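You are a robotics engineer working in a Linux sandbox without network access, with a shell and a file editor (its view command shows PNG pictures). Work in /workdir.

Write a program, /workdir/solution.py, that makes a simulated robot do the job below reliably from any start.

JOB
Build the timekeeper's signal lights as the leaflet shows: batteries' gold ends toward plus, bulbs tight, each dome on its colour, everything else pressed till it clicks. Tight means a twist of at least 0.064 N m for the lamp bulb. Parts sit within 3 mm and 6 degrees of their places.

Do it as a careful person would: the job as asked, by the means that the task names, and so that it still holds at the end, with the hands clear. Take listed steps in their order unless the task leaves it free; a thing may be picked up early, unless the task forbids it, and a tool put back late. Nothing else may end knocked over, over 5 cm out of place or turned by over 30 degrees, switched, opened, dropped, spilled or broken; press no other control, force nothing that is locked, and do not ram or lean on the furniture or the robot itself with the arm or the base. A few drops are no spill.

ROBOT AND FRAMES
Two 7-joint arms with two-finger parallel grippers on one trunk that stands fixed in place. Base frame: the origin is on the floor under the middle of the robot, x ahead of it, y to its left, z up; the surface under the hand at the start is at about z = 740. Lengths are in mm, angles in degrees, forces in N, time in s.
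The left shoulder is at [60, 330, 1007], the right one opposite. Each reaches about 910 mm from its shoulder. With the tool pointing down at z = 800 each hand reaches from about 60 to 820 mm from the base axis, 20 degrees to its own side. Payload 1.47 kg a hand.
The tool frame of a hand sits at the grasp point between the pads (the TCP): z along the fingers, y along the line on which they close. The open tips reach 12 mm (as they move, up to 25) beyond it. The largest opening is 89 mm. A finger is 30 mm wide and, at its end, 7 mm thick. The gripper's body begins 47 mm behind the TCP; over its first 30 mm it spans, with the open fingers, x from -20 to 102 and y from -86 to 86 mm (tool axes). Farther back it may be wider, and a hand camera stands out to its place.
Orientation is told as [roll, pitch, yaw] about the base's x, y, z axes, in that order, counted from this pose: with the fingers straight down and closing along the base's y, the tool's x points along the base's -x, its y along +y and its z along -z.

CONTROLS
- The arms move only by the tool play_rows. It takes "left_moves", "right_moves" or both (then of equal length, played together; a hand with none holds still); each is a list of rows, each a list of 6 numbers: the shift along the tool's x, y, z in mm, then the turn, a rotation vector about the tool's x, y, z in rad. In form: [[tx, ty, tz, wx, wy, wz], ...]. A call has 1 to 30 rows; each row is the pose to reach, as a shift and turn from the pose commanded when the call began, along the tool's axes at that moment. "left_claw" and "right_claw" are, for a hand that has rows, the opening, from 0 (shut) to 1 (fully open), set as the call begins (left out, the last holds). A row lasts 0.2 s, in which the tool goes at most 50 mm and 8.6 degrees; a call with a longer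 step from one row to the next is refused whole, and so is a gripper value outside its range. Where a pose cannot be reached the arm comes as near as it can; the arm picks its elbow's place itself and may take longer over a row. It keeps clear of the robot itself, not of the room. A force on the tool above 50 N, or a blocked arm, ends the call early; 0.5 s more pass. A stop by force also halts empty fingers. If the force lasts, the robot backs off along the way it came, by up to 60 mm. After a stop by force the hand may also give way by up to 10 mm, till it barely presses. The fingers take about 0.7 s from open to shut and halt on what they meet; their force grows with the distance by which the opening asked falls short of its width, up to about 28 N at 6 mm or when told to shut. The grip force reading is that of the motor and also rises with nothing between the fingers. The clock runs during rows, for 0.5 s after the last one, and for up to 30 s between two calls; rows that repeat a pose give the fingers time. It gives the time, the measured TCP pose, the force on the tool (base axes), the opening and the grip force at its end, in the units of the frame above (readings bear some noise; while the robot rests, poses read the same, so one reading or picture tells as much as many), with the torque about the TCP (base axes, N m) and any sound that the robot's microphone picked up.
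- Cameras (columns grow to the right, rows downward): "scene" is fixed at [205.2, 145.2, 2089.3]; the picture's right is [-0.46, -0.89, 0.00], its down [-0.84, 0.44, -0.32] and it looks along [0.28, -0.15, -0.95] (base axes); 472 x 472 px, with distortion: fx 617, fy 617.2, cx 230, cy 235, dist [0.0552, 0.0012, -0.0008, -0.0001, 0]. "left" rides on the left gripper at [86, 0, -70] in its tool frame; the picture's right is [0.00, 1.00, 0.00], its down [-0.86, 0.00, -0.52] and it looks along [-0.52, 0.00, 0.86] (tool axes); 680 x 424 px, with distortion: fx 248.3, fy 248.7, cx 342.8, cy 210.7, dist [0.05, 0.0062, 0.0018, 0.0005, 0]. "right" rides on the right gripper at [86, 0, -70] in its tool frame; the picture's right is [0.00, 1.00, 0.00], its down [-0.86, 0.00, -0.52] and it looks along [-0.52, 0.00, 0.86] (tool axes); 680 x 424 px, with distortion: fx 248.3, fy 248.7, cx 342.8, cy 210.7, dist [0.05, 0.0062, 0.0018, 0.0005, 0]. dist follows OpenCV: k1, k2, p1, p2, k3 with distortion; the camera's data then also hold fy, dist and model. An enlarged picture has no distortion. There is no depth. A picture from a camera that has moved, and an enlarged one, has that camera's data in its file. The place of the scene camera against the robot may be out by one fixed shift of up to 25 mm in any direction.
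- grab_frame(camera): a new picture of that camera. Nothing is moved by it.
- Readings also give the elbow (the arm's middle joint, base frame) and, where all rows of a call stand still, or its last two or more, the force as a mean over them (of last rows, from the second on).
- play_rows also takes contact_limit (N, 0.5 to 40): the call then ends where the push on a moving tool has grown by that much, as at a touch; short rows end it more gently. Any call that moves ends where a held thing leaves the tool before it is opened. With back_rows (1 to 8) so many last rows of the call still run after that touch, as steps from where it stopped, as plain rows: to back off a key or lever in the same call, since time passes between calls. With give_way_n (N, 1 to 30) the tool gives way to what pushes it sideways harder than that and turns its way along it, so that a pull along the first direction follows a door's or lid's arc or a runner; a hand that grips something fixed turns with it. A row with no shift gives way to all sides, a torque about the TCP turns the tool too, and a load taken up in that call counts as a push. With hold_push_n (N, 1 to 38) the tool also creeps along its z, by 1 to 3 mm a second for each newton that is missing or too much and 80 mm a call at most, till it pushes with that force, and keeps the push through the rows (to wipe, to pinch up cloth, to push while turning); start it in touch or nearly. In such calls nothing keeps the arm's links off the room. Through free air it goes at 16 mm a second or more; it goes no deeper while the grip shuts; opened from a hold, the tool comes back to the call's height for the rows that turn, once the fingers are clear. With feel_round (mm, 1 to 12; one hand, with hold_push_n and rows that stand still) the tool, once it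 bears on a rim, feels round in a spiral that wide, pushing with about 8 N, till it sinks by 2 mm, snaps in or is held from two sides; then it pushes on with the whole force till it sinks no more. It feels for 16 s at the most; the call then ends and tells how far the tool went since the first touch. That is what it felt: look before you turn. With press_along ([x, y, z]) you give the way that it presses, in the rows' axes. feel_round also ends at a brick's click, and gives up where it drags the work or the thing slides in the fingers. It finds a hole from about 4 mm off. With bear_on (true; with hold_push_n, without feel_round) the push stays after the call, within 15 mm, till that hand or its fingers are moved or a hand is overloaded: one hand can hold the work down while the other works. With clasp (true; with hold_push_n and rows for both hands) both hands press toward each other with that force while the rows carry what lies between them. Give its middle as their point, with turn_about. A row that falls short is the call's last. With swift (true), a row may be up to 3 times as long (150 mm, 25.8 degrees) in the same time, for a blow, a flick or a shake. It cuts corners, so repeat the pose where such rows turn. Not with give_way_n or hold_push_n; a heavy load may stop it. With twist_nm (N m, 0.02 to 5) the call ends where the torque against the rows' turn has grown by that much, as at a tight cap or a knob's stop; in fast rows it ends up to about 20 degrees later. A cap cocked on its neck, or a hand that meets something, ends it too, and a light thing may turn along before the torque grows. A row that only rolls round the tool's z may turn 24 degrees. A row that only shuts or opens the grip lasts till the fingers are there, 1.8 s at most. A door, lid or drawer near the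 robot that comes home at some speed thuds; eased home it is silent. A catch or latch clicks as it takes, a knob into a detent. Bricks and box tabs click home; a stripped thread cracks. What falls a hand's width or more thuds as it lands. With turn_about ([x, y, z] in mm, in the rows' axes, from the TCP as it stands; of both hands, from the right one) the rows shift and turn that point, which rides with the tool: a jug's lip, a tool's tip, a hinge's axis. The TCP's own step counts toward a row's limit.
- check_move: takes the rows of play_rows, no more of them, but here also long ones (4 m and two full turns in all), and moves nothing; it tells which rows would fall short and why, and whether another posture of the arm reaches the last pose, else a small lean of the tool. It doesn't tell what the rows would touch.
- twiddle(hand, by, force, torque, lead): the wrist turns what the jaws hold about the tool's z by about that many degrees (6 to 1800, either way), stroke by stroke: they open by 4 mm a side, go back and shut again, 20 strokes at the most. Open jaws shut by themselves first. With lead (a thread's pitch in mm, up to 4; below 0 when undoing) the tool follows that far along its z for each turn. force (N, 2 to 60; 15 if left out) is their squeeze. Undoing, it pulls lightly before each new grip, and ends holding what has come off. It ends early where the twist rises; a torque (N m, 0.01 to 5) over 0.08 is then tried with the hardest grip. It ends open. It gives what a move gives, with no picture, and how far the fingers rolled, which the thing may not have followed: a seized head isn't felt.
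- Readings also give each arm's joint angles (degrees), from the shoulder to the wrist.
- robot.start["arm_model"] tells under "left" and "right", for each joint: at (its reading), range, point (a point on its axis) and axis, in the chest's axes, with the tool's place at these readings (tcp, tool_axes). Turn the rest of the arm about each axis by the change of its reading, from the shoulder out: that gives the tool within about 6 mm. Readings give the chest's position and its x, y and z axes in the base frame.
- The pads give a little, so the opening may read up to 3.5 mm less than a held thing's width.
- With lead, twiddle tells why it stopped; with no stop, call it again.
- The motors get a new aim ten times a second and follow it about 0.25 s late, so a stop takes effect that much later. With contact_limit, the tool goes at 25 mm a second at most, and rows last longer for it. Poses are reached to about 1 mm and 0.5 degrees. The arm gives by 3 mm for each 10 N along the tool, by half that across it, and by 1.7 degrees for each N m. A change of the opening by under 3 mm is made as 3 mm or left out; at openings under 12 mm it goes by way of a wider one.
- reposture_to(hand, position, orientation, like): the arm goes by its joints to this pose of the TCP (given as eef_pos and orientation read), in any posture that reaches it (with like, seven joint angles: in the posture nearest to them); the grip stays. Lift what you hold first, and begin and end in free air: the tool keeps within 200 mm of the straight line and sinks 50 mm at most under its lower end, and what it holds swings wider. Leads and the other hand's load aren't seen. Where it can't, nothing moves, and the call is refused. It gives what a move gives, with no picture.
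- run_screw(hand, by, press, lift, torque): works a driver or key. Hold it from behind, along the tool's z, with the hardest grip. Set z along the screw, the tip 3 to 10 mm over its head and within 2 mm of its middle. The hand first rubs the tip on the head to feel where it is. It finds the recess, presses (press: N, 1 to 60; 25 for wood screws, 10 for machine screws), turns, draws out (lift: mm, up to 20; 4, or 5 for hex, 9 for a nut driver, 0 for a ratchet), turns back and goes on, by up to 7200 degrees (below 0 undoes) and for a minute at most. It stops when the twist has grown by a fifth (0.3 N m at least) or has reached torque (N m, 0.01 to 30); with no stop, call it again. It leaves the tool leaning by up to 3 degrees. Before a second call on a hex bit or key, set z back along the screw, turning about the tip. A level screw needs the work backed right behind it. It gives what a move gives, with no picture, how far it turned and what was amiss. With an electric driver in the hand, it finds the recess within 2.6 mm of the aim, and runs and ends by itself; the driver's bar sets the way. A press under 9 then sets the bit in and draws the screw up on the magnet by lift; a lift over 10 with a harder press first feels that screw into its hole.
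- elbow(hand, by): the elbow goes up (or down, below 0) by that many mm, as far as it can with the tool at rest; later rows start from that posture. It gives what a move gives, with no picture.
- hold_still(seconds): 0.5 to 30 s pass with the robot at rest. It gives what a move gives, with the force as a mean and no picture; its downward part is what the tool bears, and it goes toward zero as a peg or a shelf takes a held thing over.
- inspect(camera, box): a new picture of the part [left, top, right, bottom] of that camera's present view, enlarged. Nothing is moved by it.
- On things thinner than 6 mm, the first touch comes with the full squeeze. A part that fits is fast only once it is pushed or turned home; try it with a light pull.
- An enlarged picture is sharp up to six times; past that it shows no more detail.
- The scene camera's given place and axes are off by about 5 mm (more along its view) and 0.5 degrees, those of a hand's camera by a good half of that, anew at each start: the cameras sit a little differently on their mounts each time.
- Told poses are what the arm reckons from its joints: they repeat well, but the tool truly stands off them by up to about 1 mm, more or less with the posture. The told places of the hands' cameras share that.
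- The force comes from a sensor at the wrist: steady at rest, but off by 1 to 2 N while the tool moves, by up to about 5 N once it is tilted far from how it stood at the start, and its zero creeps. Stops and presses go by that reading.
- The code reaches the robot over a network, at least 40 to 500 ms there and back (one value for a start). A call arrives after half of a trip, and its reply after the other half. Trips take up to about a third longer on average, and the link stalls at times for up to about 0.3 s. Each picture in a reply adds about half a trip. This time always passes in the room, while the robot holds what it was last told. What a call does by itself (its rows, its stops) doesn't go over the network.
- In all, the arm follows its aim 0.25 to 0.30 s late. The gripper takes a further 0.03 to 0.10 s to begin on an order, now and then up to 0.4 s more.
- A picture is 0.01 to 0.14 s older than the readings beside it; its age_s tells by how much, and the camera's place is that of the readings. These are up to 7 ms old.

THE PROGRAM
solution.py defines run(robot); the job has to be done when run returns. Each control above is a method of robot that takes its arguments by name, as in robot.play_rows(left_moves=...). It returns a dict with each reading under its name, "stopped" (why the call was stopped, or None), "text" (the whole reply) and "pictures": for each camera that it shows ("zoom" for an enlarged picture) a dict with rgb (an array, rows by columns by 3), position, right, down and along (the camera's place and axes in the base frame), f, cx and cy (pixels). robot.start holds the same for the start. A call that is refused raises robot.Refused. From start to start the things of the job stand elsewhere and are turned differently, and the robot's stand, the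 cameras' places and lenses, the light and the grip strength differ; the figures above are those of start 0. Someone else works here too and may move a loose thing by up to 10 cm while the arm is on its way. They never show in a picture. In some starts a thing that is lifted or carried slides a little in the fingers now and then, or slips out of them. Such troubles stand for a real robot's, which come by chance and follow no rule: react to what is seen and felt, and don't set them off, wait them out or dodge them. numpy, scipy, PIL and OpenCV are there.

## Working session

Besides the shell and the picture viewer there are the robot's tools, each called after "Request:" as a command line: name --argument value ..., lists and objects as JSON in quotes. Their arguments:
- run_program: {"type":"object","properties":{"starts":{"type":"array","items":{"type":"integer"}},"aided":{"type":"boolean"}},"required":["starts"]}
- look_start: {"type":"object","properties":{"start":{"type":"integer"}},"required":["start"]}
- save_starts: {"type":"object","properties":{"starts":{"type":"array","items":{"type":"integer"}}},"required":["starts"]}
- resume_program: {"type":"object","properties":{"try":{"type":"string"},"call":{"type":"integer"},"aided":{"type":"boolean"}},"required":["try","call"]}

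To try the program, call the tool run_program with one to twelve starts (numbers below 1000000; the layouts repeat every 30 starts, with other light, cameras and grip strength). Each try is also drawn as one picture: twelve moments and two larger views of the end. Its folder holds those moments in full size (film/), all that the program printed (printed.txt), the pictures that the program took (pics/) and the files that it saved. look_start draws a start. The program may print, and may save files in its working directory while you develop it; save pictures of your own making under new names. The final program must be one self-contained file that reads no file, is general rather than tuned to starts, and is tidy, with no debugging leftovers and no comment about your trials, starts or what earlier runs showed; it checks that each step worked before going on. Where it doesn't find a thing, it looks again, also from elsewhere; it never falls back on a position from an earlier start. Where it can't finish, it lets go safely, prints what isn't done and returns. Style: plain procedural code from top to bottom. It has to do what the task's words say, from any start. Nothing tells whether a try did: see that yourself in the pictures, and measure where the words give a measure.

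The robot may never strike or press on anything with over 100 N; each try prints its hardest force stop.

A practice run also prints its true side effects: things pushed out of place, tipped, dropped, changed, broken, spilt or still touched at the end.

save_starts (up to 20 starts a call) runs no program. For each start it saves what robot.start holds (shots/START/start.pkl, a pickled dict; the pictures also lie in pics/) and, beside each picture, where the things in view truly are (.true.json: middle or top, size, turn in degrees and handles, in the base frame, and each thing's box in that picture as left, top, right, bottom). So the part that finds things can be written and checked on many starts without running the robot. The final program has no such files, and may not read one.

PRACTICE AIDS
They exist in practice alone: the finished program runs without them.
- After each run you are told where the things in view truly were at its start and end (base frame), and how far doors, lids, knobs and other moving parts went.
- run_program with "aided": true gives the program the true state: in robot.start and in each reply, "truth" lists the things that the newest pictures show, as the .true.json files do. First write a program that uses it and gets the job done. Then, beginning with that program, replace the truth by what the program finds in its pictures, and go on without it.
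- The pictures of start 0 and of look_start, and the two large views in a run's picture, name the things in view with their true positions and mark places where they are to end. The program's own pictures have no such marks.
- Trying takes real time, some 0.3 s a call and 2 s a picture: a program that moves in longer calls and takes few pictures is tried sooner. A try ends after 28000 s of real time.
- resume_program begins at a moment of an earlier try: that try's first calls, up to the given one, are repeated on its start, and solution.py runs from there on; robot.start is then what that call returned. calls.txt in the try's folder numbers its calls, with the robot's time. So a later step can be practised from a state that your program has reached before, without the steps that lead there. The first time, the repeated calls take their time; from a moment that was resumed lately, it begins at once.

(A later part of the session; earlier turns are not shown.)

```bash
cd /workdir; cat src/10_core.py src/20_shapes.py src/30_motion.py
```

```text
"""Builds the timekeeper's signal lights in the order of the leaflet.

The hand cameras survey the table and are calibrated on the case's coloured rings. Each part is then
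found by fitting its outline, taken with a planned grip, checked in the hand and put in its seat.
Lengths are in mm, angles in degrees and forces in N.
"""
import itertools
import math

import cv2
import numpy as np
from scipy.optimize import least_squares
from scipy.spatial.transform import Rotation

HANDS = ("left", "right")
UP = np.array([0.0, 0.0, 1.0])
FINGERS_DOWN = np.diag([-1.0, 1.0, -1.0])
CAMERA_AT = np.array([86.0, 0.0, -70.0])
CAMERA_PITCH = 31.1
FULL_OPENING = 88.7
TABLE = 740.0
DECK = TABLE + 38.0
SIDE = {"left": 1, "right": -1}
PARKING = np.array([230.0, 620.0, 1030.0])

link = {}       # the robot
reading = {}    # its newest readings
aim = {}        # per hand, the pose last commanded
arm = {}        # per hand, the arm's joints with all angles at zero
mount = {}      # per hand, the correction of its camera's place
held = {}       # per hand, the part that it holds and that part's pose in the tool's frame
world = {"parts": [], "blocks": [], "case": None, "clicks": 0, "stale": False, "mishaps": []}


class Setback(Exception):
    """A step did not work out and may be tried again."""


# ---------------------------------------------------------------- geometry

def turn(axis, degrees):
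    return Rotation.from_rotvec(np.multiply.outer(np.radians(degrees), np.asarray(axis, float))).as_matrix()


def unit(v):
    return v / np.maximum(np.linalg.norm(v, axis=-1, keepdims=True), 1e-9)


def heading_of(v):
    return math.degrees(math.atan2(v[1], v[0]))


def angle_between(a, b):
    return np.degrees(np.arccos(np.clip(np.sum(unit(a) * unit(b), axis=-1), -1, 1)))


def rotation_between(A, B):
    return math.degrees(Rotation.from_matrix(A.T @ B).magnitude())


def tilted(heading, tilt):
    """Tool axes with the camera's side toward that heading and raised by that tilt."""
    return turn(UP, heading) @ turn([0, -1, 0], tilt) @ np.diag([1.0, -1.0, -1.0])


def compose(a, b):
    """Poses are pairs of a place and axes; b is given in the frame of a."""
    return a[0] + a[1] @ b[0], a[1] @ b[1]


def invert(a):
    return -a[1].T @ a[0], a[1].T


def place(pose, points):
    return pose[0] + np.asarray(points, float) @ pose[1].T


def raised(pose, height):
    return pose[0] + UP * height, pose[1]


# ---------------------------------------------------------------- kinematics

def read_arm(hand, start):
    model = start["arm_model"][hand]
    points, axes = np.array(model["point"], float), unit(np.array(model["axis"], float))
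    tcp, tool = np.array(model["tcp"], float), np.array(model["tool_axes"], float).T
    for j in range(7):
        back = turn(axes[j], -model["at"][j])
        points[j + 1:] = (points[j + 1:] - points[j]) @ back.T + points[j]
        axes[j + 1:] = axes[j + 1:] @ back.T
        tcp, tool = back @ (tcp - points[j]) + points[j], back @ tool
    chest = np.array(start["chest position"], float), np.array(start["chest axes"], float).T
    axes = axes @ chest[1].T
    low, high = np.array(model["range"], float).T + [[6], [-6]]
    low[3] = 26
    arm[hand] = dict(points=place(chest, points), axes=axes, tool=compose(chest, (tcp, tool)), low=low, high=high,
                     skew=np.array([np.cross(np.eye(3), a) for a in axes]))


def forward(hand, joints):
    """For rows of joint angles: the tool's places and axes, and the joints' places and axes."""
    model, angles = arm[hand], np.radians(joints)
    R, t = np.tile(np.eye(3), (len(angles), 1, 1)), np.zeros((len(angles), 3))
    points, axes = np.empty((2, len(angles), 7, 3))
    for j, skew in enumerate(model["skew"]):
        points[:, j], axes[:, j] = R @ model["points"][j] + t, R @ model["axes"][j]
        angle = angles[:, j, None, None]
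        R = R @ (np.eye(3) + np.sin(angle) * skew + (1 - np.cos(angle)) * (skew @ skew))
        t = points[:, j] - R @ model["points"][j]
    return R @ model["tool"][0] + t, R @ model["tool"][1], points, axes


def inverse(hand, p, R, like=None):
    """Joint angles for rows of tool poses, with the elbow up, and a cost that is infinite out of reach."""
    model = arm[hand]
    wrist = p - 200 * R[:, :, 2] - model["points"][0]
    joints = np.tile([0.0, 20, 0, 90, 0, 60, 0], (len(p), 1))
    joints[:, 0] = np.degrees(np.arctan2(wrist[:, 1], wrist[:, 0])) * model["axes"][0][2]
    if like is not None:
        joints[:, :6] = like[:6]
    for step in range(36):
        at, axes, points, spins = forward(hand, joints)
        error = np.hstack([(p - at) / 300, R[:, :, 2] - axes[:, :, 2]])
        J = np.concatenate([np.cross(spins, at[:, None] - points) / 300, np.cross(spins, axes[:, None, :, 2])], 2)
        J = J[:, :6].transpose(0, 2, 1)
        drift = -np.radians(joints[:, :6]) * [0, 0, 0.4, 0, 0.25, 0] * (step < 24 and like is None)
        damped = J @ J.transpose(0, 2, 1) + (2e-3 if step < 24 else 2e-4) * np.eye(6)
        rest = np.linalg.solve(damped, error[:, :, None] - J @ drift[:, :, None])
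        change = drift + (J.transpose(0, 2, 1) @ rest)[:, :, 0]
        change *= np.minimum(1, 0.35 / np.maximum(np.abs(change).max(1, keepdims=True), 1e-9))
        joints[:, :6] = np.clip(joints[:, :6] + np.degrees(change), model["low"][:6], model["high"][:6])
    at, axes, _, spins = forward(hand, joints)
    joints[:, 6] = np.degrees(np.arctan2(np.sum(np.cross(axes[:, :, 0], R[:, :, 0]) * spins[:, 6], 1),
                                         np.sum(axes[:, :, 0] * R[:, :, 0], 1)))
    miss = np.linalg.norm(p - at, axis=1) + 3 * angle_between(axes[:, :, 2], R[:, :, 2])
    size = np.abs(joints)
    cost = (np.maximum(45 - joints[:, 3], 0) * 0.6 + np.maximum(joints[:, 3] - 148, 0) * 1.5
            + np.maximum(size[:, 6] - 130, 0) * 0.4 + np.maximum(size[:, 4] - 45, 0) * 0.3 + size[:, 2] * 0.1)
    from_other = np.linalg.norm(p[:, :2] - PARKING[:2] * [1, -SIDE[hand]], axis=1)
    from_shoulder = np.linalg.norm(wrist + [0, 2 * model["points"][0][1], 0], axis=1)
    cost += np.maximum(500 - from_other, 0) * 0.1 + np.maximum(380 - from_shoulder, 0) * 0.1
    for other, (place_then, axes_then) in world["mishaps"]:
        alike = (np.linalg.norm(p - place_then, axis=1) < 130) & (np.sum(R * axes_then, (1, 2)) > 2.75)
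        cost += 10 * alike * (other == hand)
    usable = ((miss < 0.7) & (size[:, 6] < model["high"][6]) & (size[:, 4] < 110) & (joints[:, 3] < 166)
              & (from_other > 280) & (from_shoulder > 280))
    return joints, np.where(usable, cost, np.inf)


# ---------------------------------------------------------------- shapes and clearances

def lathe(*profile):
    """Points of a turned body from pairs of height and radius."""
    angles = np.radians(np.arange(0, 360, 7.5))
    return np.array([[r * math.cos(a), r * math.sin(a), z] for z, r in profile for a in angles])


def lattice(xs, ys, zs):
    return np.array([[x, y, z] for x in xs for y in ys for z in zs], float)


# Each kind of part, about its middle, with z toward its top (a battery's: toward its gold end):
# its body in convex pieces, half its size, the height at which it is gripped, how far past that the finger tips
# may reach (best first), how it can rest (a tilt, a roll and its middle's height; the usual way first)
# and the edge of the hollow in its underside, if that is what tells its ends apart.
KINDS = {
    "battery": dict(body=[lathe((-25, 12), (-24.2, 12.8), (22.6, 12.8), (23.4, 12))],
                    half=(12.8, 12.8, 25), grip=0, over=(8, 5.5, 3.5), rests=[(90, 0, 12.8), (0, 0, 25)]),
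    "cover": dict(body=[lattice((-61.1, 61.1), (-20.3, 20.3), (-16.4, 16.4))],
                  half=(61.3, 20.4, 16.4), grip=0, over=(6.5, 2, -3),
                  rests=[(0, 0, 16.4), (90, 0, 61.3), (90, 90, 20.4), (180, 0, 16.4)],
                  hollow=lattice((-58.6, 58.6), (-17.8, 17.8), [-16.4])),
    "cap": dict(body=[lathe((-9.7, 15.9), (6.2, 15.9), (9.7, 13))],
                half=(15.9, 15.9, 9.7), grip=0, over=(5, 2, -1),
                rests=[(0, 0, 9.7), (90, 0, 15.9), (180, 0, 9.7)], hollow=lathe((-8.7, 5.15))),
    "reflector": dict(body=[lathe((-8, 20.5), (8, 20.5))],
                      half=(20.5, 20.5, 8), grip=0, over=(-0.5, -2, 2),
                      rests=[(0, 0, 8), (90, 0, 20.5), (180, 0, 8)], hollow=lathe((-8, 11.5))),
    "bulb": dict(body=[lathe((25.8, 0), (25, 5.6), (22, 10.6), (18, 13.3), (13, 14.1), (8, 14.1), (2, 12.6), (-5, 8.2)),
                       lathe((-5, 8.2), (-11.2, 7.5)), lathe((-11.2, 5.6), (-23.2, 5.4), (-24.2, 3))],
                 half=(14.1, 14.1, 26), grip=11, over=(9, 6.5, 4.5), rests=[(76, 0, 11.6), (170, 0, 25.8)]),
    "dome": dict(body=[lathe((-33.5, 26.8), (17.8, 26.7), (25, 23.7), (30, 17.4), (32.3, 11.3), (33.5, 0))],
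                 half=(26.9, 26.9, 33.5), grip=0, over=(12, 8, 4), rests=[(90, 0, 26.8), (0, 0, 33.5)]),
}

# Places on the case, in its own frame: the origin lies under its middle on the floor.
SOCKETS = {"green": (-82.0, 34.7), "amber": (0.0, 34.7), "red": (82.0, 34.7)}
CELLS = ((-77.2, -43.3), (-22.5, -43.3))
BAY = (-49.9, -43.3)
STEM = (74.3, -43.3)

# The leaflet's steps: each part's kind and colour, and where its middle sits in the end.
STEPS = ([("battery", "red and gold", (x, y, DECK + 15)) for x, y in CELLS]
         + [("cover", "white", (*BAY, DECK + 17)), ("cap", "white", (*STEM, DECK + 14))]
         + [("reflector", "metal", (x, y, DECK + 8)) for x, y in SOCKETS.values()]
         + [("bulb", "grey", (x, y, DECK + 31)) for x, y in SOCKETS.values()]
         + [("dome", colour, (x, y, DECK + 33.5)) for colour, (x, y) in SOCKETS.items()])


def block(pose, half, turned=False):
    """An obstacle: a box, or a cylinder about its z axis."""
    return pose[0], pose[1], np.array(half, float), turned


def part_blocks(part):
    pose, kind = part["pose"], part["kind"]
    if kind == "bulb":
        return [block((place(pose, [0, 0, 11]), pose[1]), (13.5, 13.5, 13.5), True),
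                block((place(pose, [0, 0, -13]), pose[1]), (8, 8, 13), True)]
    return [block(pose, KINDS[kind]["half"], kind != "cover")]


def case_blocks():
    def standing(x, y, half_x, half_y, top, turned=False):
        middle = place(world["case"], [x, y, (TABLE + top) / 2])
        return block((middle, world["case"][1]), (half_x, half_y, (top - TABLE) / 2), turned)

    blocks = [standing(0, 0, 130, 78, DECK), standing(*STEM, 5, 5, DECK + 16, True)]
    for x, y in SOCKETS.values():
        blocks += [standing(x, y, 10.3, 10.3, DECK + 20, True), standing(x, y, 23.5, 23.5, DECK + 5, True)]
    for x, y in CELLS:
        for end in (-1, 1):
            blocks += [standing(x + 21 * end, y, 3, 16.4, DECK + 12), standing(x + 27 * end, y, 1.5, 9, DECK + 19)]
    return blocks


def obstacles(without=None):
    """Everything known to stand on the table."""
    blocks = world["blocks"] + (case_blocks() if world["case"] else [])
    carried = [part for part, _ in held.values()]
    for part in world["parts"]:
        if part["pose"] is not None and not any(part is other for other in carried + [without]):
            blocks += part_blocks(part)
    return blocks


def distance_to(points, blocks, ground=TABLE):
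    """How far each point is from the ground and the blocks; below zero within them."""
    gap = points[..., 2] - ground
    flat = points.reshape(-1, 3)
    low, high = flat.min(0, initial=np.inf) - 40, flat.max(0, initial=-np.inf) + 40
    for middle, axes, half, turned in blocks:
        extent = np.abs(axes) @ half
        if (middle + extent < low).any() or (middle - extent > high).any():
            continue
        x, y, z = np.moveaxis(np.abs((points - middle) @ axes), -1, 0)
        sides = [np.hypot(x, y) - half[0], z - half[2]] if turned else [x - half[0], y - half[1], z - half[2]]
        outside = np.sqrt(sum(np.maximum(side, 0) ** 2 for side in sides))
        gap = np.minimum(gap, outside + np.minimum(np.max(sides, 0), 0))
    return gap


def tip_length(opening):
    """How far the finger tips reach beyond the TCP."""
    return math.sqrt(55 ** 2 - (35.5 - (FULL_OPENING - opening) / 2) ** 2) - 30


def hand_pieces(opening):
    """The hand as convex pieces in the tool's frame: two pads, then the parts behind them."""
    tip, inner = tip_length(opening), opening / 2
    pads, links = [], []
    for side in (-1, 1):
        pads.append(np.vstack([lattice((-15, -7.5, 0, 7.5, 15), (inner, inner + 7), (tip, tip - 9, tip - 22, tip - 38)),
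                               lattice((-7, 7), [inner + 12], (tip - 9, tip - 22))]) * [1, side, 1])
        links.append(np.vstack([lattice((-14, 14), (inner - 2, inner + 14, inner + 27), (tip - 40, tip - 56)),
                                lattice((-10, 10), [inner + 42], (tip - 70, tip - 85)),
                                lattice((-14, 14), (12, 40), [-62])]) * [1, side, 1])
    body = np.vstack([lattice((-20, 0, 20), (-45, -22, 0, 22, 45), [-47]),
                      lattice((-30, 30), (-50, 0, 50), (-85, -120)), lattice((-48,), (-20, 0, 20), (-85, -125)),
                      lathe((-155, 42), (-200, 45), (-250, 60))[::6]])
    camera = lattice((70, 87, 104), (-14, 14), (-60, -78, -96))
    return pads + links + [body, camera]


def clearance(p, R, points, blocks):
    """For rows of tool poses, the least distance of points that ride with the tool from the blocks."""
    return distance_to(p[:, None] + points @ R.transpose(0, 2, 1), blocks).min(1)


def riding_points(hand):
    """Points all over a hand and what it holds."""
    points = hand_pieces(reading[hand + "_opening"])
    if hand in held:
        part, pose = held[hand]
        half = np.array(KINDS[part["kind"]]["half"])
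        points.append(place(pose, lattice((-1, 0, 1), (-1, 0, 1), (-1, 0, 1)) * half))
    return np.vstack(points)


# ---------------------------------------------------------------- moving

def call(control, **arguments):
    reply = getattr(link["robot"], control)(**arguments)
    reading.update({name: value for name, value in reply.items() if name.startswith(HANDS)})
    heard = str(reply.get("heard") or "")
    world["clicks"] += "snap" in heard or "click" in heard
    return reply


def tool_pose(hand):
    axes = Rotation.from_euler("xyz", reading[hand + "_orientation"], degrees=True).as_matrix() @ FINGERS_DOWN
    return np.array(reading[hand + "_eef_pos"], float), axes


def is_at(hand, pose, within=3.0):
    p, R = tool_pose(hand)
    return np.linalg.norm(p - pose[0]) < within and rotation_between(R, pose[1]) < within


def play(hand, poses, opening=None, **options):
    """Plays tool poses as rows and keeps track of the commanded pose. Tells why it stopped, or None."""
    back = invert(aim[hand])
    rows = [np.r_[p, Rotation.from_matrix(R).as_rotvec()].tolist() for p, R in (compose(back, x) for x in poses)]
    if opening is not None:
        options[hand + "_claw"] = float(np.clip(opening / FULL_OPENING, 0, 1))
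    reply = call("play_rows", **{hand + "_moves": rows}, **options)
    aim[hand] = poses[-1]
    if reply["stopped"] or "hold_push_n" in options or "out of reach" in reply["text"]:
        aim[hand] = tool_pose(hand)
    return reply["stopped"]


def move(hand, pose, step=40.0, rest=1, **options):
    """Moves the tool in a straight line."""
    p, R = aim[hand]
    spin = Rotation.from_matrix(R.T @ pose[1]).as_rotvec()
    count = math.ceil(max(min(np.linalg.norm(pose[0] - p) / step, 24), math.degrees(np.linalg.norm(spin)) / 7, 1))
    poses = [(p + (pose[0] - p) * s, R @ Rotation.from_rotvec(spin * s).as_matrix())
             for s in np.arange(1, count + 1) / count]
    return play(hand, poses + poses[-1:] * rest, **options)


def set_opening(hand, opening):
    if abs(opening - reading[hand + "_opening"]) > 2:
        play(hand, [aim[hand]] * 3, opening)


def reposture(hand, pose, joints):
    """Goes to a pose by the joints. Tells whether the robot found a way."""
    angles = Rotation.from_matrix(pose[1] @ FINGERS_DOWN).as_euler("xyz", degrees=True)
    try:
        reply = call("reposture_to", hand=hand, position=pose[0].tolist(), orientation=angles.tolist(),
                     like=joints.tolist())
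    except link["robot"].Refused:
        return False
    aim[hand] = pose
    if reply["stopped"] or not is_at(hand, pose, 10):
        aim[hand] = tool_pose(hand)
        raise Setback("the arm stopped on its way: %s" % reply["stopped"])
    return True


def route(hand, goal, goal_joints):
    """Three legs of joint angles (up, across, down), no higher than it takes to keep clear of what stands about."""
    ends = [tool_pose(hand), goal]
    blocks, points = obstacles(), riding_points(hand)
    best = -np.inf, None
    for height in (0, 860, 900, 950, 1000, 1050, 1100):
        stops = [np.array(reading[hand + "_joint angles"], float)] * 2 + [goal_joints] * 2
        for via, (p, R) in enumerate(ends, 1):
            if height > p[2]:
                inward = (arm[hand]["points"][0] - p) * [1, 1, 0]
                pull = np.clip(np.linalg.norm(inward) - 640, 0, 0.35 * (height - p[2]))
                above = p + UP * (height - p[2]) + unit(inward) * pull
                roll = stops[via][6]
                stops[via] = inverse(hand, above[None], R[None], stops[via])[0][0]
                stops[via][6] = np.clip(roll + (stops[via][6] - roll + 180) % 360 - 180, -172, 172)
        legs = [np.linspace(a, b, int(np.abs(b - a).max() * 2) + 1) for a, b in zip(stops, stops[1:])]
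        gaps = []
        for leg in legs:
            p, R, joints, _ = forward(hand, np.vstack([leg[::4], leg[-1]]))
            forearm = np.linspace(joints[:, 3], joints[:, 5], 5, axis=1)
            gaps.append(np.minimum(clearance(p, R, points, blocks), distance_to(forearm, blocks).min(1) - 60))
            if leg is legs[1]:
                over_table = clearance(p, R, points, [])
        spare = min(gaps[0].min() - min(gaps[0][0] - 3, 20), gaps[1].min() - 26, over_table.min() - 66,
                    gaps[2].min() - np.clip(gaps[2][-1] - 3, 0, 20))
        if spare > best[0] and min(gaps[1].min(), gaps[2].min(), gaps[0].min() - min(gaps[0][0] - 3, 0)) > 0:
            best = spare, legs
        if spare >= 0:
            break
    if best[1] is None:
        raise Setback("no free way leads there")
    return best[1]


def follow(hand, poses):
    """Plays a dense path of tool poses as rows."""
    rows = [aim[hand]]
    for pose, following in zip(poses, poses[1:]):
        if np.linalg.norm(following[0] - rows[-1][0]) > 25 or rotation_between(following[1], rows[-1][1]) > 7.5:
            rows.append(pose)
    if play(hand, rows[1:] + poses[-1:] * 2) or not is_at(hand, poses[-1], 10):
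        aim[hand] = tool_pose(hand)
        raise Setback("the arm fell short on its way")


def glide(hand, leg, end=None):
    """Goes along a path of joint angles: by the joints, in pieces if need be, or else by rows."""
    p, R, _, _ = forward(hand, leg)
    poses = list(zip(p, R))[:-1] + [end or (p[-1], R[-1])]
    off_line = np.linalg.norm(np.cross(p - p[0], unit(p[-1] - p[0])), axis=1).max()
    if off_line < 150 and p[:, 2].min() > min(p[0, 2], p[-1, 2]) - 35 and reposture(hand, poses[-1], leg[-1]):
        return
    if len(leg) < 60:
        follow(hand, poses)
    else:
        glide(hand, leg[:len(leg) // 2 + 1])
        glide(hand, leg[len(leg) // 2:], end)


def travel(hand, goal):
    """Takes the tool through free air to a pose, with the other arm out of the way."""
    if link["working"] not in (None, hand):
        park(link["working"])
    link.update(working=hand, goal=(hand, goal))
    joints, cost = inverse(hand, goal[0][None], goal[1][None])
    if not np.isfinite(cost[0]):
        raise Setback("a pose is out of reach")
    if not is_at(hand, aim[hand], 1.5):
        aim[hand] = tool_pose(hand)
    legs = [leg for leg in route(hand, goal, joints[0]) if len(leg) > 2]
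    for leg in legs:
        glide(hand, leg, goal if leg is legs[-1] else None)
    if aim[hand] is not goal or not is_at(hand, goal, 1.0):
        move(hand, goal)


def travel_above(hand, pose, highest, lowest):
    """Takes the tool above a pose, as high as the arm's reach allows between these two heights."""
    heights = np.linspace(highest, lowest, 4)
    _, costs = inverse(hand, pose[0] + heights[:, None] * UP, np.tile(pose[1], (4, 1, 1)))
    travel(hand, raised(pose, heights[np.isfinite(costs).argmax()]))


def park(hand):
    link["working"] = hand
    travel(hand, (PARKING * [1, SIDE[hand], 1], tilted(60 * SIDE[hand], 0)))
    link["working"] = None
```

```bash
cd /workdir; cat src/40_camera.py src/50_outline.py src/60_case.py
```

```text
# ---------------------------------------------------------------- cameras

SLANTS = (0, 12, -12, 24, 36, -24)


def corrected(view, correction):
    """The view with its camera shifted and turned on its mount (mm and degrees, in the tool's axes)."""
    axes = view["tool"][1]
    spin = Rotation.from_rotvec(axes @ np.radians(correction[3:])).as_matrix()
    return dict(view, pose=(view["told"][0] + axes @ correction[:3], spin @ view["told"][1]))


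def project(view, points):
    seen = (np.asarray(points, float) - view["pose"][0]) @ view["pose"][1]
    return seen[..., :2] / np.maximum(seen[..., 2:], 1) * view["f"] + view["centre"]


def on_level(view, pixels, height):
    """Where the rays through these pixels meet a level plane."""
    flat = (np.asarray(pixels, float) - view["centre"]) / view["f"]
    rays = np.concatenate([flat, np.ones_like(flat[..., :1])], -1) @ view["pose"][1].T
    return view["pose"][0] + rays * (height - view["pose"][0][2]) / np.minimum(rays[..., 2:], -1e-3)


def as_view(hand, picture):
    told = np.array(picture["position"], float), np.array([picture[k] for k in ("right", "down", "along")], float).T
    view = dict(hand=hand, rgb=np.asarray(picture["rgb"], np.uint8), told=told, tool=tool_pose(hand),
                opening=reading[hand + "_opening"], f=picture["f"], centre=np.array([picture["cx"], picture["cy"]]))
    return corrected(view, mount[hand])


def enlarged(hand, box):
    return as_view(hand, call("inspect", camera=hand, box=[int(x) for x in box])["pictures"]["zoom"])


def picture_of(hand, points, margin):
    """An enlarged picture that takes in these points and a margin round them."""
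    lens = link["lens"][hand]
    pitch = math.radians(CAMERA_PITCH)
    axes = np.array([[0, 1, 0], [-math.cos(pitch), 0, -math.sin(pitch)], [-math.sin(pitch), 0, math.cos(pitch)]]).T
    view = dict(pose=compose(tool_pose(hand), (CAMERA_AT, axes)), f=lens["f"], centre=np.array([lens["cx"], lens["cy"]]))
    points = np.reshape(points, (-1, 3))
    pixels = project(view, points)
    size = np.array(lens["rgb"].shape[1::-1], float)
    spread = np.ptp(pixels, axis=0) + 2 * margin * view["f"] / np.linalg.norm(points.mean(0) - view["pose"][0])
    half = size / 2 * np.clip((spread / size).max(), 0.2, 1)
    middle = np.clip((pixels.min(0) + pixels.max(0)) / 2, half, size - half)
    return enlarged(hand, np.r_[middle - half, middle + half])


def viewing_pose(target, axes, distance):
    """Where a tool with these axes has the target in the clear upper part of its picture."""
    sight = math.radians(CAMERA_PITCH - 12)
    return target - axes @ (CAMERA_AT + distance * np.array([-math.sin(sight), 0, math.cos(sight)])), axes


def go_to_view(target, hands=HANDS, distance=200.0, headings=range(0, 360, 30), slants=SLANTS, part=None):
    """Brings a hand's camera above a place, with a free line of sight. Tells which hand."""
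    trials = [(heading, slant, distance + more) for heading in headings for slant in slants for more in (0, 40, 90)]
    poses = [viewing_pose(target, tilted(heading, CAMERA_PITCH - 12 + slant), far) for heading, slant, far in trials]
    p, R = (np.array(x) for x in zip(*poses))
    sight = unit(p + R @ CAMERA_AT - target)[:, None] * np.arange(30, 160, 15)[:, None] + target
    hidden = np.maximum(22 - distance_to(sight, obstacles(part)).min(1), 0)
    wanted = np.array([abs(slant) * 0.7 + (far - distance) * 0.15 for _, slant, far in trials]) + hidden * 2
    if part and "hollow" in KINDS[part["kind"]]:
        wanted += 100 * np.maximum(0.5 - np.abs(unit(sight[:, 0] - target) @ part["pose"][1][:, 2]), 0)
    costs = []
    for hand in hands:
        joints, cost = inverse(hand, p, R)
        cost[clearance(p, R, riding_points(hand), obstacles()) < 18] = np.inf
        costs.append(cost + wanted + 0.04 * np.abs(joints - reading[hand + "_joint angles"]).sum(1)
                     + 12 * (link.get("working") not in (None, hand)))
    which, best = np.unravel_index(np.argmin(costs), np.shape(costs))
    if not np.isfinite(costs[which][best]):
        raise Setback("no place to look from")
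    travel(hands[which], poses[best])
    return hands[which]


def begin(robot):
    link.update(robot=robot, lens=robot.start["pictures"], working=None, goal=None)
    reading.update({name: value for name, value in robot.start.items() if name.startswith(HANDS)})
    for hand in HANDS:
        read_arm(hand, robot.start)
        aim[hand] = tool_pose(hand)
        mount[hand] = np.zeros(6)


# ---------------------------------------------------------------- colours and outlines

MIRRORED_EDGE = 0.15    # A loose reflector mirrors the table, so edges of any colour count for more.


def ramp(values, low, high):
    return np.clip((values - low) / (high - low), 0, 1)


def likeness(view, colour):
    """Per pixel, from 0 to 1, how much it looks like that colour."""
    if "tones" not in view:
        r, g, b = np.log(cv2.GaussianBlur(view["rgb"].astype(np.float32), (0, 0), 0.8) + 12).transpose(2, 0, 1)
        view["tones"] = dict(redness=r - g, blueness=b - g, light=(r + g + b) / 3)
    tones = view["tones"]
    if colour not in tones:
        red, blue, light = tones["redness"], tones["blueness"], tones["light"]
        rules = {
            "green": lambda: ramp(-red, 0.36, 0.56),
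            "red": lambda: ramp(red, 0.12, 0.35) * ramp(red + 1.2 * blue, 0.08, 0.28),
            "amber": lambda: ramp(-red - blue, 0.12, 0.3) * ramp(red, -0.12, 0) * ramp(-blue, 0.2, 0.36),
            "red and gold": lambda: np.maximum(likeness(view, "red"), likeness(view, "amber")),
            "grey": lambda: ramp(red + blue, -0.26, -0.1) * ramp(-np.abs(red - blue), -0.3, -0.16),
            "white": lambda: likeness(view, "grey") * ramp(light, 4.2, 4.9),
            "metal": lambda: ramp(red + blue, -0.34, -0.06) * ramp(red - blue, -0.3, -0.1),
            "blue": lambda: ramp(blue - red, 0.2, 0.3) * ramp(blue, 0.04, 0.12),
            "wood": lambda: ramp(red, 0.08, 0.16) * ramp(-blue, 0.04, 0.12) * ramp(-np.abs(red + blue), -0.26, -0.18),
            "table": lambda: ramp(-red - blue, 0.12, 0.2) * ramp(-np.abs(red + 0.24), -0.22, -0.15),
            "shade": lambda: ramp(-light, -5.6, -3.6),
            "none": lambda: 0 * light,
            "ring": lambda: ramp(np.maximum(red, 0) - blue, -0.1, 0.3),
        }
        tones[colour] = rules[colour]()
    return tones[colour]


def sample(image, pixels):
    """The image's values at these pixels, and zero outside it."""
    pixels = np.asarray(pixels, np.float32)
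    grid = pixels.reshape(len(pixels), -1, 2)
    values = cv2.remap(image, grid, None, cv2.INTER_LINEAR, borderMode=cv2.BORDER_CONSTANT, borderValue=0)
    return values.reshape(pixels.shape[:-1] + image.shape[2:])


def silhouette(view, pose, pieces):
    mask = np.zeros(view["rgb"].shape[:2], np.float32)
    for piece in pieces:
        corners = np.clip(project(view, place(pose, piece)), -5000, 5000)
        cv2.fillConvexPoly(mask, cv2.convexHull(np.round(corners).astype(np.int32)), 1)
    return mask


def unhidden(view):
    """1 where the picture shows the room, 0 where it shows the fingers or ends."""
    if "unhidden" not in view:
        mask = 1 - silhouette(view, view["tool"], hand_pieces(view["opening"])[:4])
        view["unhidden"] = cv2.erode(mask, np.ones((7, 7)), borderType=cv2.BORDER_CONSTANT, borderValue=0)
    return view["unhidden"]


def outline(view, pose, pieces, count=90):
    """Points of a body (in its own frame) that make up its outline, with their outward normals in the picture."""
    hulls, found = [], []
    for piece in pieces:
        pixels = project(view, place(pose, piece))
        order = cv2.convexHull(pixels.astype(np.float32), returnPoints=False)[:, 0]
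        sides = pixels[np.roll(order, -1)] - pixels[order]
        hulls.append((piece[order], pixels[order], unit(sides[:, ::-1] * [1, -1]), np.linalg.norm(sides, axis=1)))
    spacing = sum(hull[3].sum() for hull in hulls) / count
    for hull in hulls:
        corners, _, normals, lengths = hull
        run = np.r_[0, np.cumsum(lengths)]
        at = np.arange(spacing / 2, run[-1], spacing)
        side = np.searchsorted(run, at) - 1
        share = ((at - run[side]) / lengths[side])[:, None]
        points = corners[side] * (1 - share) + corners[(side + 1) % len(corners)] * share
        pixels, free = project(view, place(pose, points)), np.ones(len(at), bool)
        for other in hulls:
            if other is not hull:
                free &= np.sum((pixels[:, None] - other[1]) * other[2], 2).max(1) > 1
        found.append((points[free], normals[side][free]))
    return [np.vstack(x) for x in zip(*found)]


def find_edges(view, pose, pieces, colour, reach, any_edge=0.04, count=90):
    """Looks across a body's outline, that many mm each way, for the edge where its colour ends.

    An edge at which that colour does not end counts by the share any_edge.
    Gives the outline's points that can be seen, their normals, the pixels of the edges,
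    the edges' weights from 0 to 1, and the picture's mm per pixel.
    """
    points, normals = outline(view, pose, pieces, count)
    pixels = project(view, place(pose, points))
    scale = (place(pose, points.mean(0)) - view["pose"][0]) @ view["pose"][1][:, 2] / view["f"]
    seen = sample(unhidden(view), pixels) > 0.99
    points, normals, pixels = points[seen], normals[seen], pixels[seen]
    if not len(points) or scale <= 0:
        return points[:0], normals[:0], pixels[:0], np.zeros(0), 1.0
    wing = max(4, int(2.4 / scale))
    last = max(3, int(2 * reach / scale))
    offsets = np.arange(-last - wing, last + wing + 1) / 2
    lines = pixels[:, None] + offsets[:, None] * normals[:, None]
    if "smooth" not in view:
        view["smooth"] = cv2.GaussianBlur(view["rgb"].astype(np.float32), (0, 0), 0.8)
    rgb, like = sample(view["smooth"], lines), sample(likeness(view, colour), lines)
    at = np.arange(wing, wing + 2 * last + 1)
    sums = np.cumsum(like, 1)
    step = (sums[:, at - 1] - sums[:, at - wing] - sums[:, at + wing] + sums[:, at + 1]) / (wing - 1)
    sharp = np.linalg.norm(rgb[:, at + 2] - rgb[:, at - 2], axis=2)
    strength = (np.clip(step, 0, 1) + any_edge) * sharp * sample(unhidden(view), lines[:, at + wing])
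    best = np.argmax(np.sqrt(strength) * (1 - 0.4 * (offsets[at] * 2 / last) ** 2), 1)
    near = (np.abs(at - wing - best[:, None]) <= 3) * strength ** 2 + 1e-9
    shift = (near * offsets[at]).sum(1) / near.sum(1)
    weights = ramp(strength[np.arange(len(best)), best], 0.6, 4)
    return points, normals, pixels + normals * shift[:, None], weights, scale


def nudged(pose, change, axes):
    """A pose shifted along and turned about these axes, by three lengths and three angles."""
    return pose[0] + axes @ change[:3], Rotation.from_rotvec(axes @ np.radians(change[3:])).as_matrix() @ pose[1]


def fit_outline(views, pose, pieces, colour, freedom, reaches=(6, 4, 2.5, 1.5, 1.2), axes=np.eye(3), any_edge=0.04):
    """Moves a body, by about its freedom in six ways, till its outline lies on the edges in the pictures.

    Gives its pose, the share of the visible outline that lies on edges, and the share that is visible.
    """
    change, freedom = np.zeros(6), np.array(freedom, float)
    for reach in reaches:
        now = nudged(pose, change, axes)
        rows, misses, weights = [], [], []
        for view in views:
            points, normals, edges, weight, scale = find_edges(view, now, pieces, colour, reach, any_edge)
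            along = [np.sum((edges - project(view, place(nudged(pose, change + step, axes), points))) * normals, 1)
                     for step in np.vstack([np.zeros(6), np.eye(6) * 0.1])]
            misses.append(along[0] * scale)
            rows.append((along[0] - along[1:]).T * scale * 10)
            weights.append(weight)
        J, miss, weight = np.vstack(rows), np.concatenate(misses), np.concatenate(weights)
        if len(miss) < 8:
            return pose, 0.0, 0.0
        step = np.zeros(6)
        for _ in range(4):
            trust = 2 * weight / (1 + ((miss - J @ step) / (reach * 0.3)) ** 2) ** 2
            step = np.linalg.solve(J.T @ (J * trust[:, None]) + np.diag(freedom ** -2),
                                   J.T @ (trust * miss) - change * freedom ** -2)
        change += step
    on_edge = weight * ramp(-np.abs(miss - J @ step), -0.6 - scale * 0.8, -0.3 - scale * 0.4)
    return nudged(pose, change, axes), on_edge.mean(), len(miss) / sum(len(outline(view, now, pieces)[0]) for view in views)


def facing(view, pose):
    """From 1, where a body's top faces the camera, to -1, where its underside does."""
    return unit(view["pose"][0] - pose[0]) @ pose[1][:, 2]


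def outlines_of(kind, view, pose):
    """A part shows by its whole body or, where its walls take on the table's colour, by one face."""
    body, toward = KINDS[kind]["body"], unit(view["pose"][0] - pose[0]) @ pose[1]
    axis = np.abs(pose[1][2]).argmax() if kind == "cover" else 2
    if kind not in ("cover", "reflector") or abs(toward[axis]) < 0.4:
        return [body]
    face = [body[0][body[0][:, axis] * toward[axis] > 0]]
    return [face] if kind == "reflector" and abs(toward[2] * pose[1][2, 2]) > 0.7 else [body, face]


def fit_part(views, part, pose, freedom, **options):
    """Fits a part by whichever of its outlines shows best."""
    if part["kind"] == "reflector" and not part["seat"]:
        options.setdefault("any_edge", MIRRORED_EDGE)
    return max((fit_outline(views, pose, pieces, part["colour"], freedom, **options)
                for pieces in outlines_of(part["kind"], views[-1], pose)), key=lambda fit: fit[1])


# ---------------------------------------------------------------- finding the case

RINGS = [lathe((DECK, 31.7)) + [x, y, 0] for x, y in SOCKETS.values()]
CHART = np.stack(np.meshgrid(np.arange(150.0, 1050, 2), np.arange(-700.0, 700, 2), indexing="ij"), -1)


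def charted(view, image, height):
    """A picture's values on a level plane over the table, in cells of 2 mm."""
    pixels = project(view, np.dstack([CHART, np.full(CHART.shape[:2], height)]))
    return sample(image * unhidden(view), pixels)


def ring_kernel(inner, outer):
    radius = np.hypot(*np.mgrid[-40:41:2, -40:41:2])
    band = ((radius >= inner) & (radius <= outer)).astype(np.float32)
    return band / band.sum()


def find_case(views):
    """The case's rough pose, from where its three coloured rings line up; None if they do nowhere."""
    kernel = ring_kernel(27.5, 32) - ring_kernel(13, 24) * 0.7 - ring_kernel(35, 39) * 0.7
    scores = {colour: np.max([cv2.filter2D(charted(view, likeness(view, colour), DECK), -1, kernel) for view in views], 0)
              for colour in SOCKETS}
    best = 0.6, None
    for yaw in range(0, 360, 2):
        axes, total = turn(UP, yaw), 0
        for colour, (x, y) in SOCKETS.items():
            shift = np.round(axes[:2, :2] @ [x, y] / 2).astype(int)
            total = total + np.roll(scores[colour], -shift, (0, 1))
        if total.max() > best[0]:
            best = total.max(), (np.r_[CHART[np.unravel_index(total.argmax(), total.shape)], 0], axes)
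    return best[1]


def fit_case(views, pose, reaches=(4, 2.5, 1.5, 1.2)):
    return fit_outline(views, pose, RINGS, "ring", (20, 20, 0.01, 0.001, 0.001, 5), reaches)


def calibrate(views):
    """Corrects the places of the hands' cameras so that all these views agree on the rings."""
    sightings = []
    for view in views:
        pose, _, _ = fit_outline([view], world["case"], RINGS, "ring", (20, 20, 5, 0.001, 0.001, 5), (9, 6, 4, 2.5, 1.5))
        sightings.append((view,) + find_edges(view, pose, RINGS, "ring", 1.2, count=150))

    def unpack(x):
        return nudged(world["case"], np.r_[x[:2], 0, 0, 0, x[2]], np.eye(3)), dict(zip(HANDS, x[4:16].reshape(2, 6)))

    def misses(x):
        case, mounts = unpack(x)
        rows = [x[4:16] / np.tile([3, 3, 3, 0.35, 0.35, 0.35], 2), x[3:4] / 0.3, x[16:] / 0.3]
        for (view, points, normals, edges, weights, scale), slack in zip(sightings, x[16:].reshape(-1, 3)):
            pixels = project(corrected(view, mounts[view["hand"]]), place(case, points) + slack)
            miss = np.sum((edges - pixels) * normals, 1) * scale - x[3]
            rows.append(weights * np.arctan(miss / 1.5) * 4)
        return np.concatenate(rows)

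    fit = least_squares(misses, np.zeros(16 + 3 * len(views)), loss="soft_l1", f_scale=2)
    world["case"], mounts = unpack(fit.x)
    mount.update(mounts)
    return fit
```

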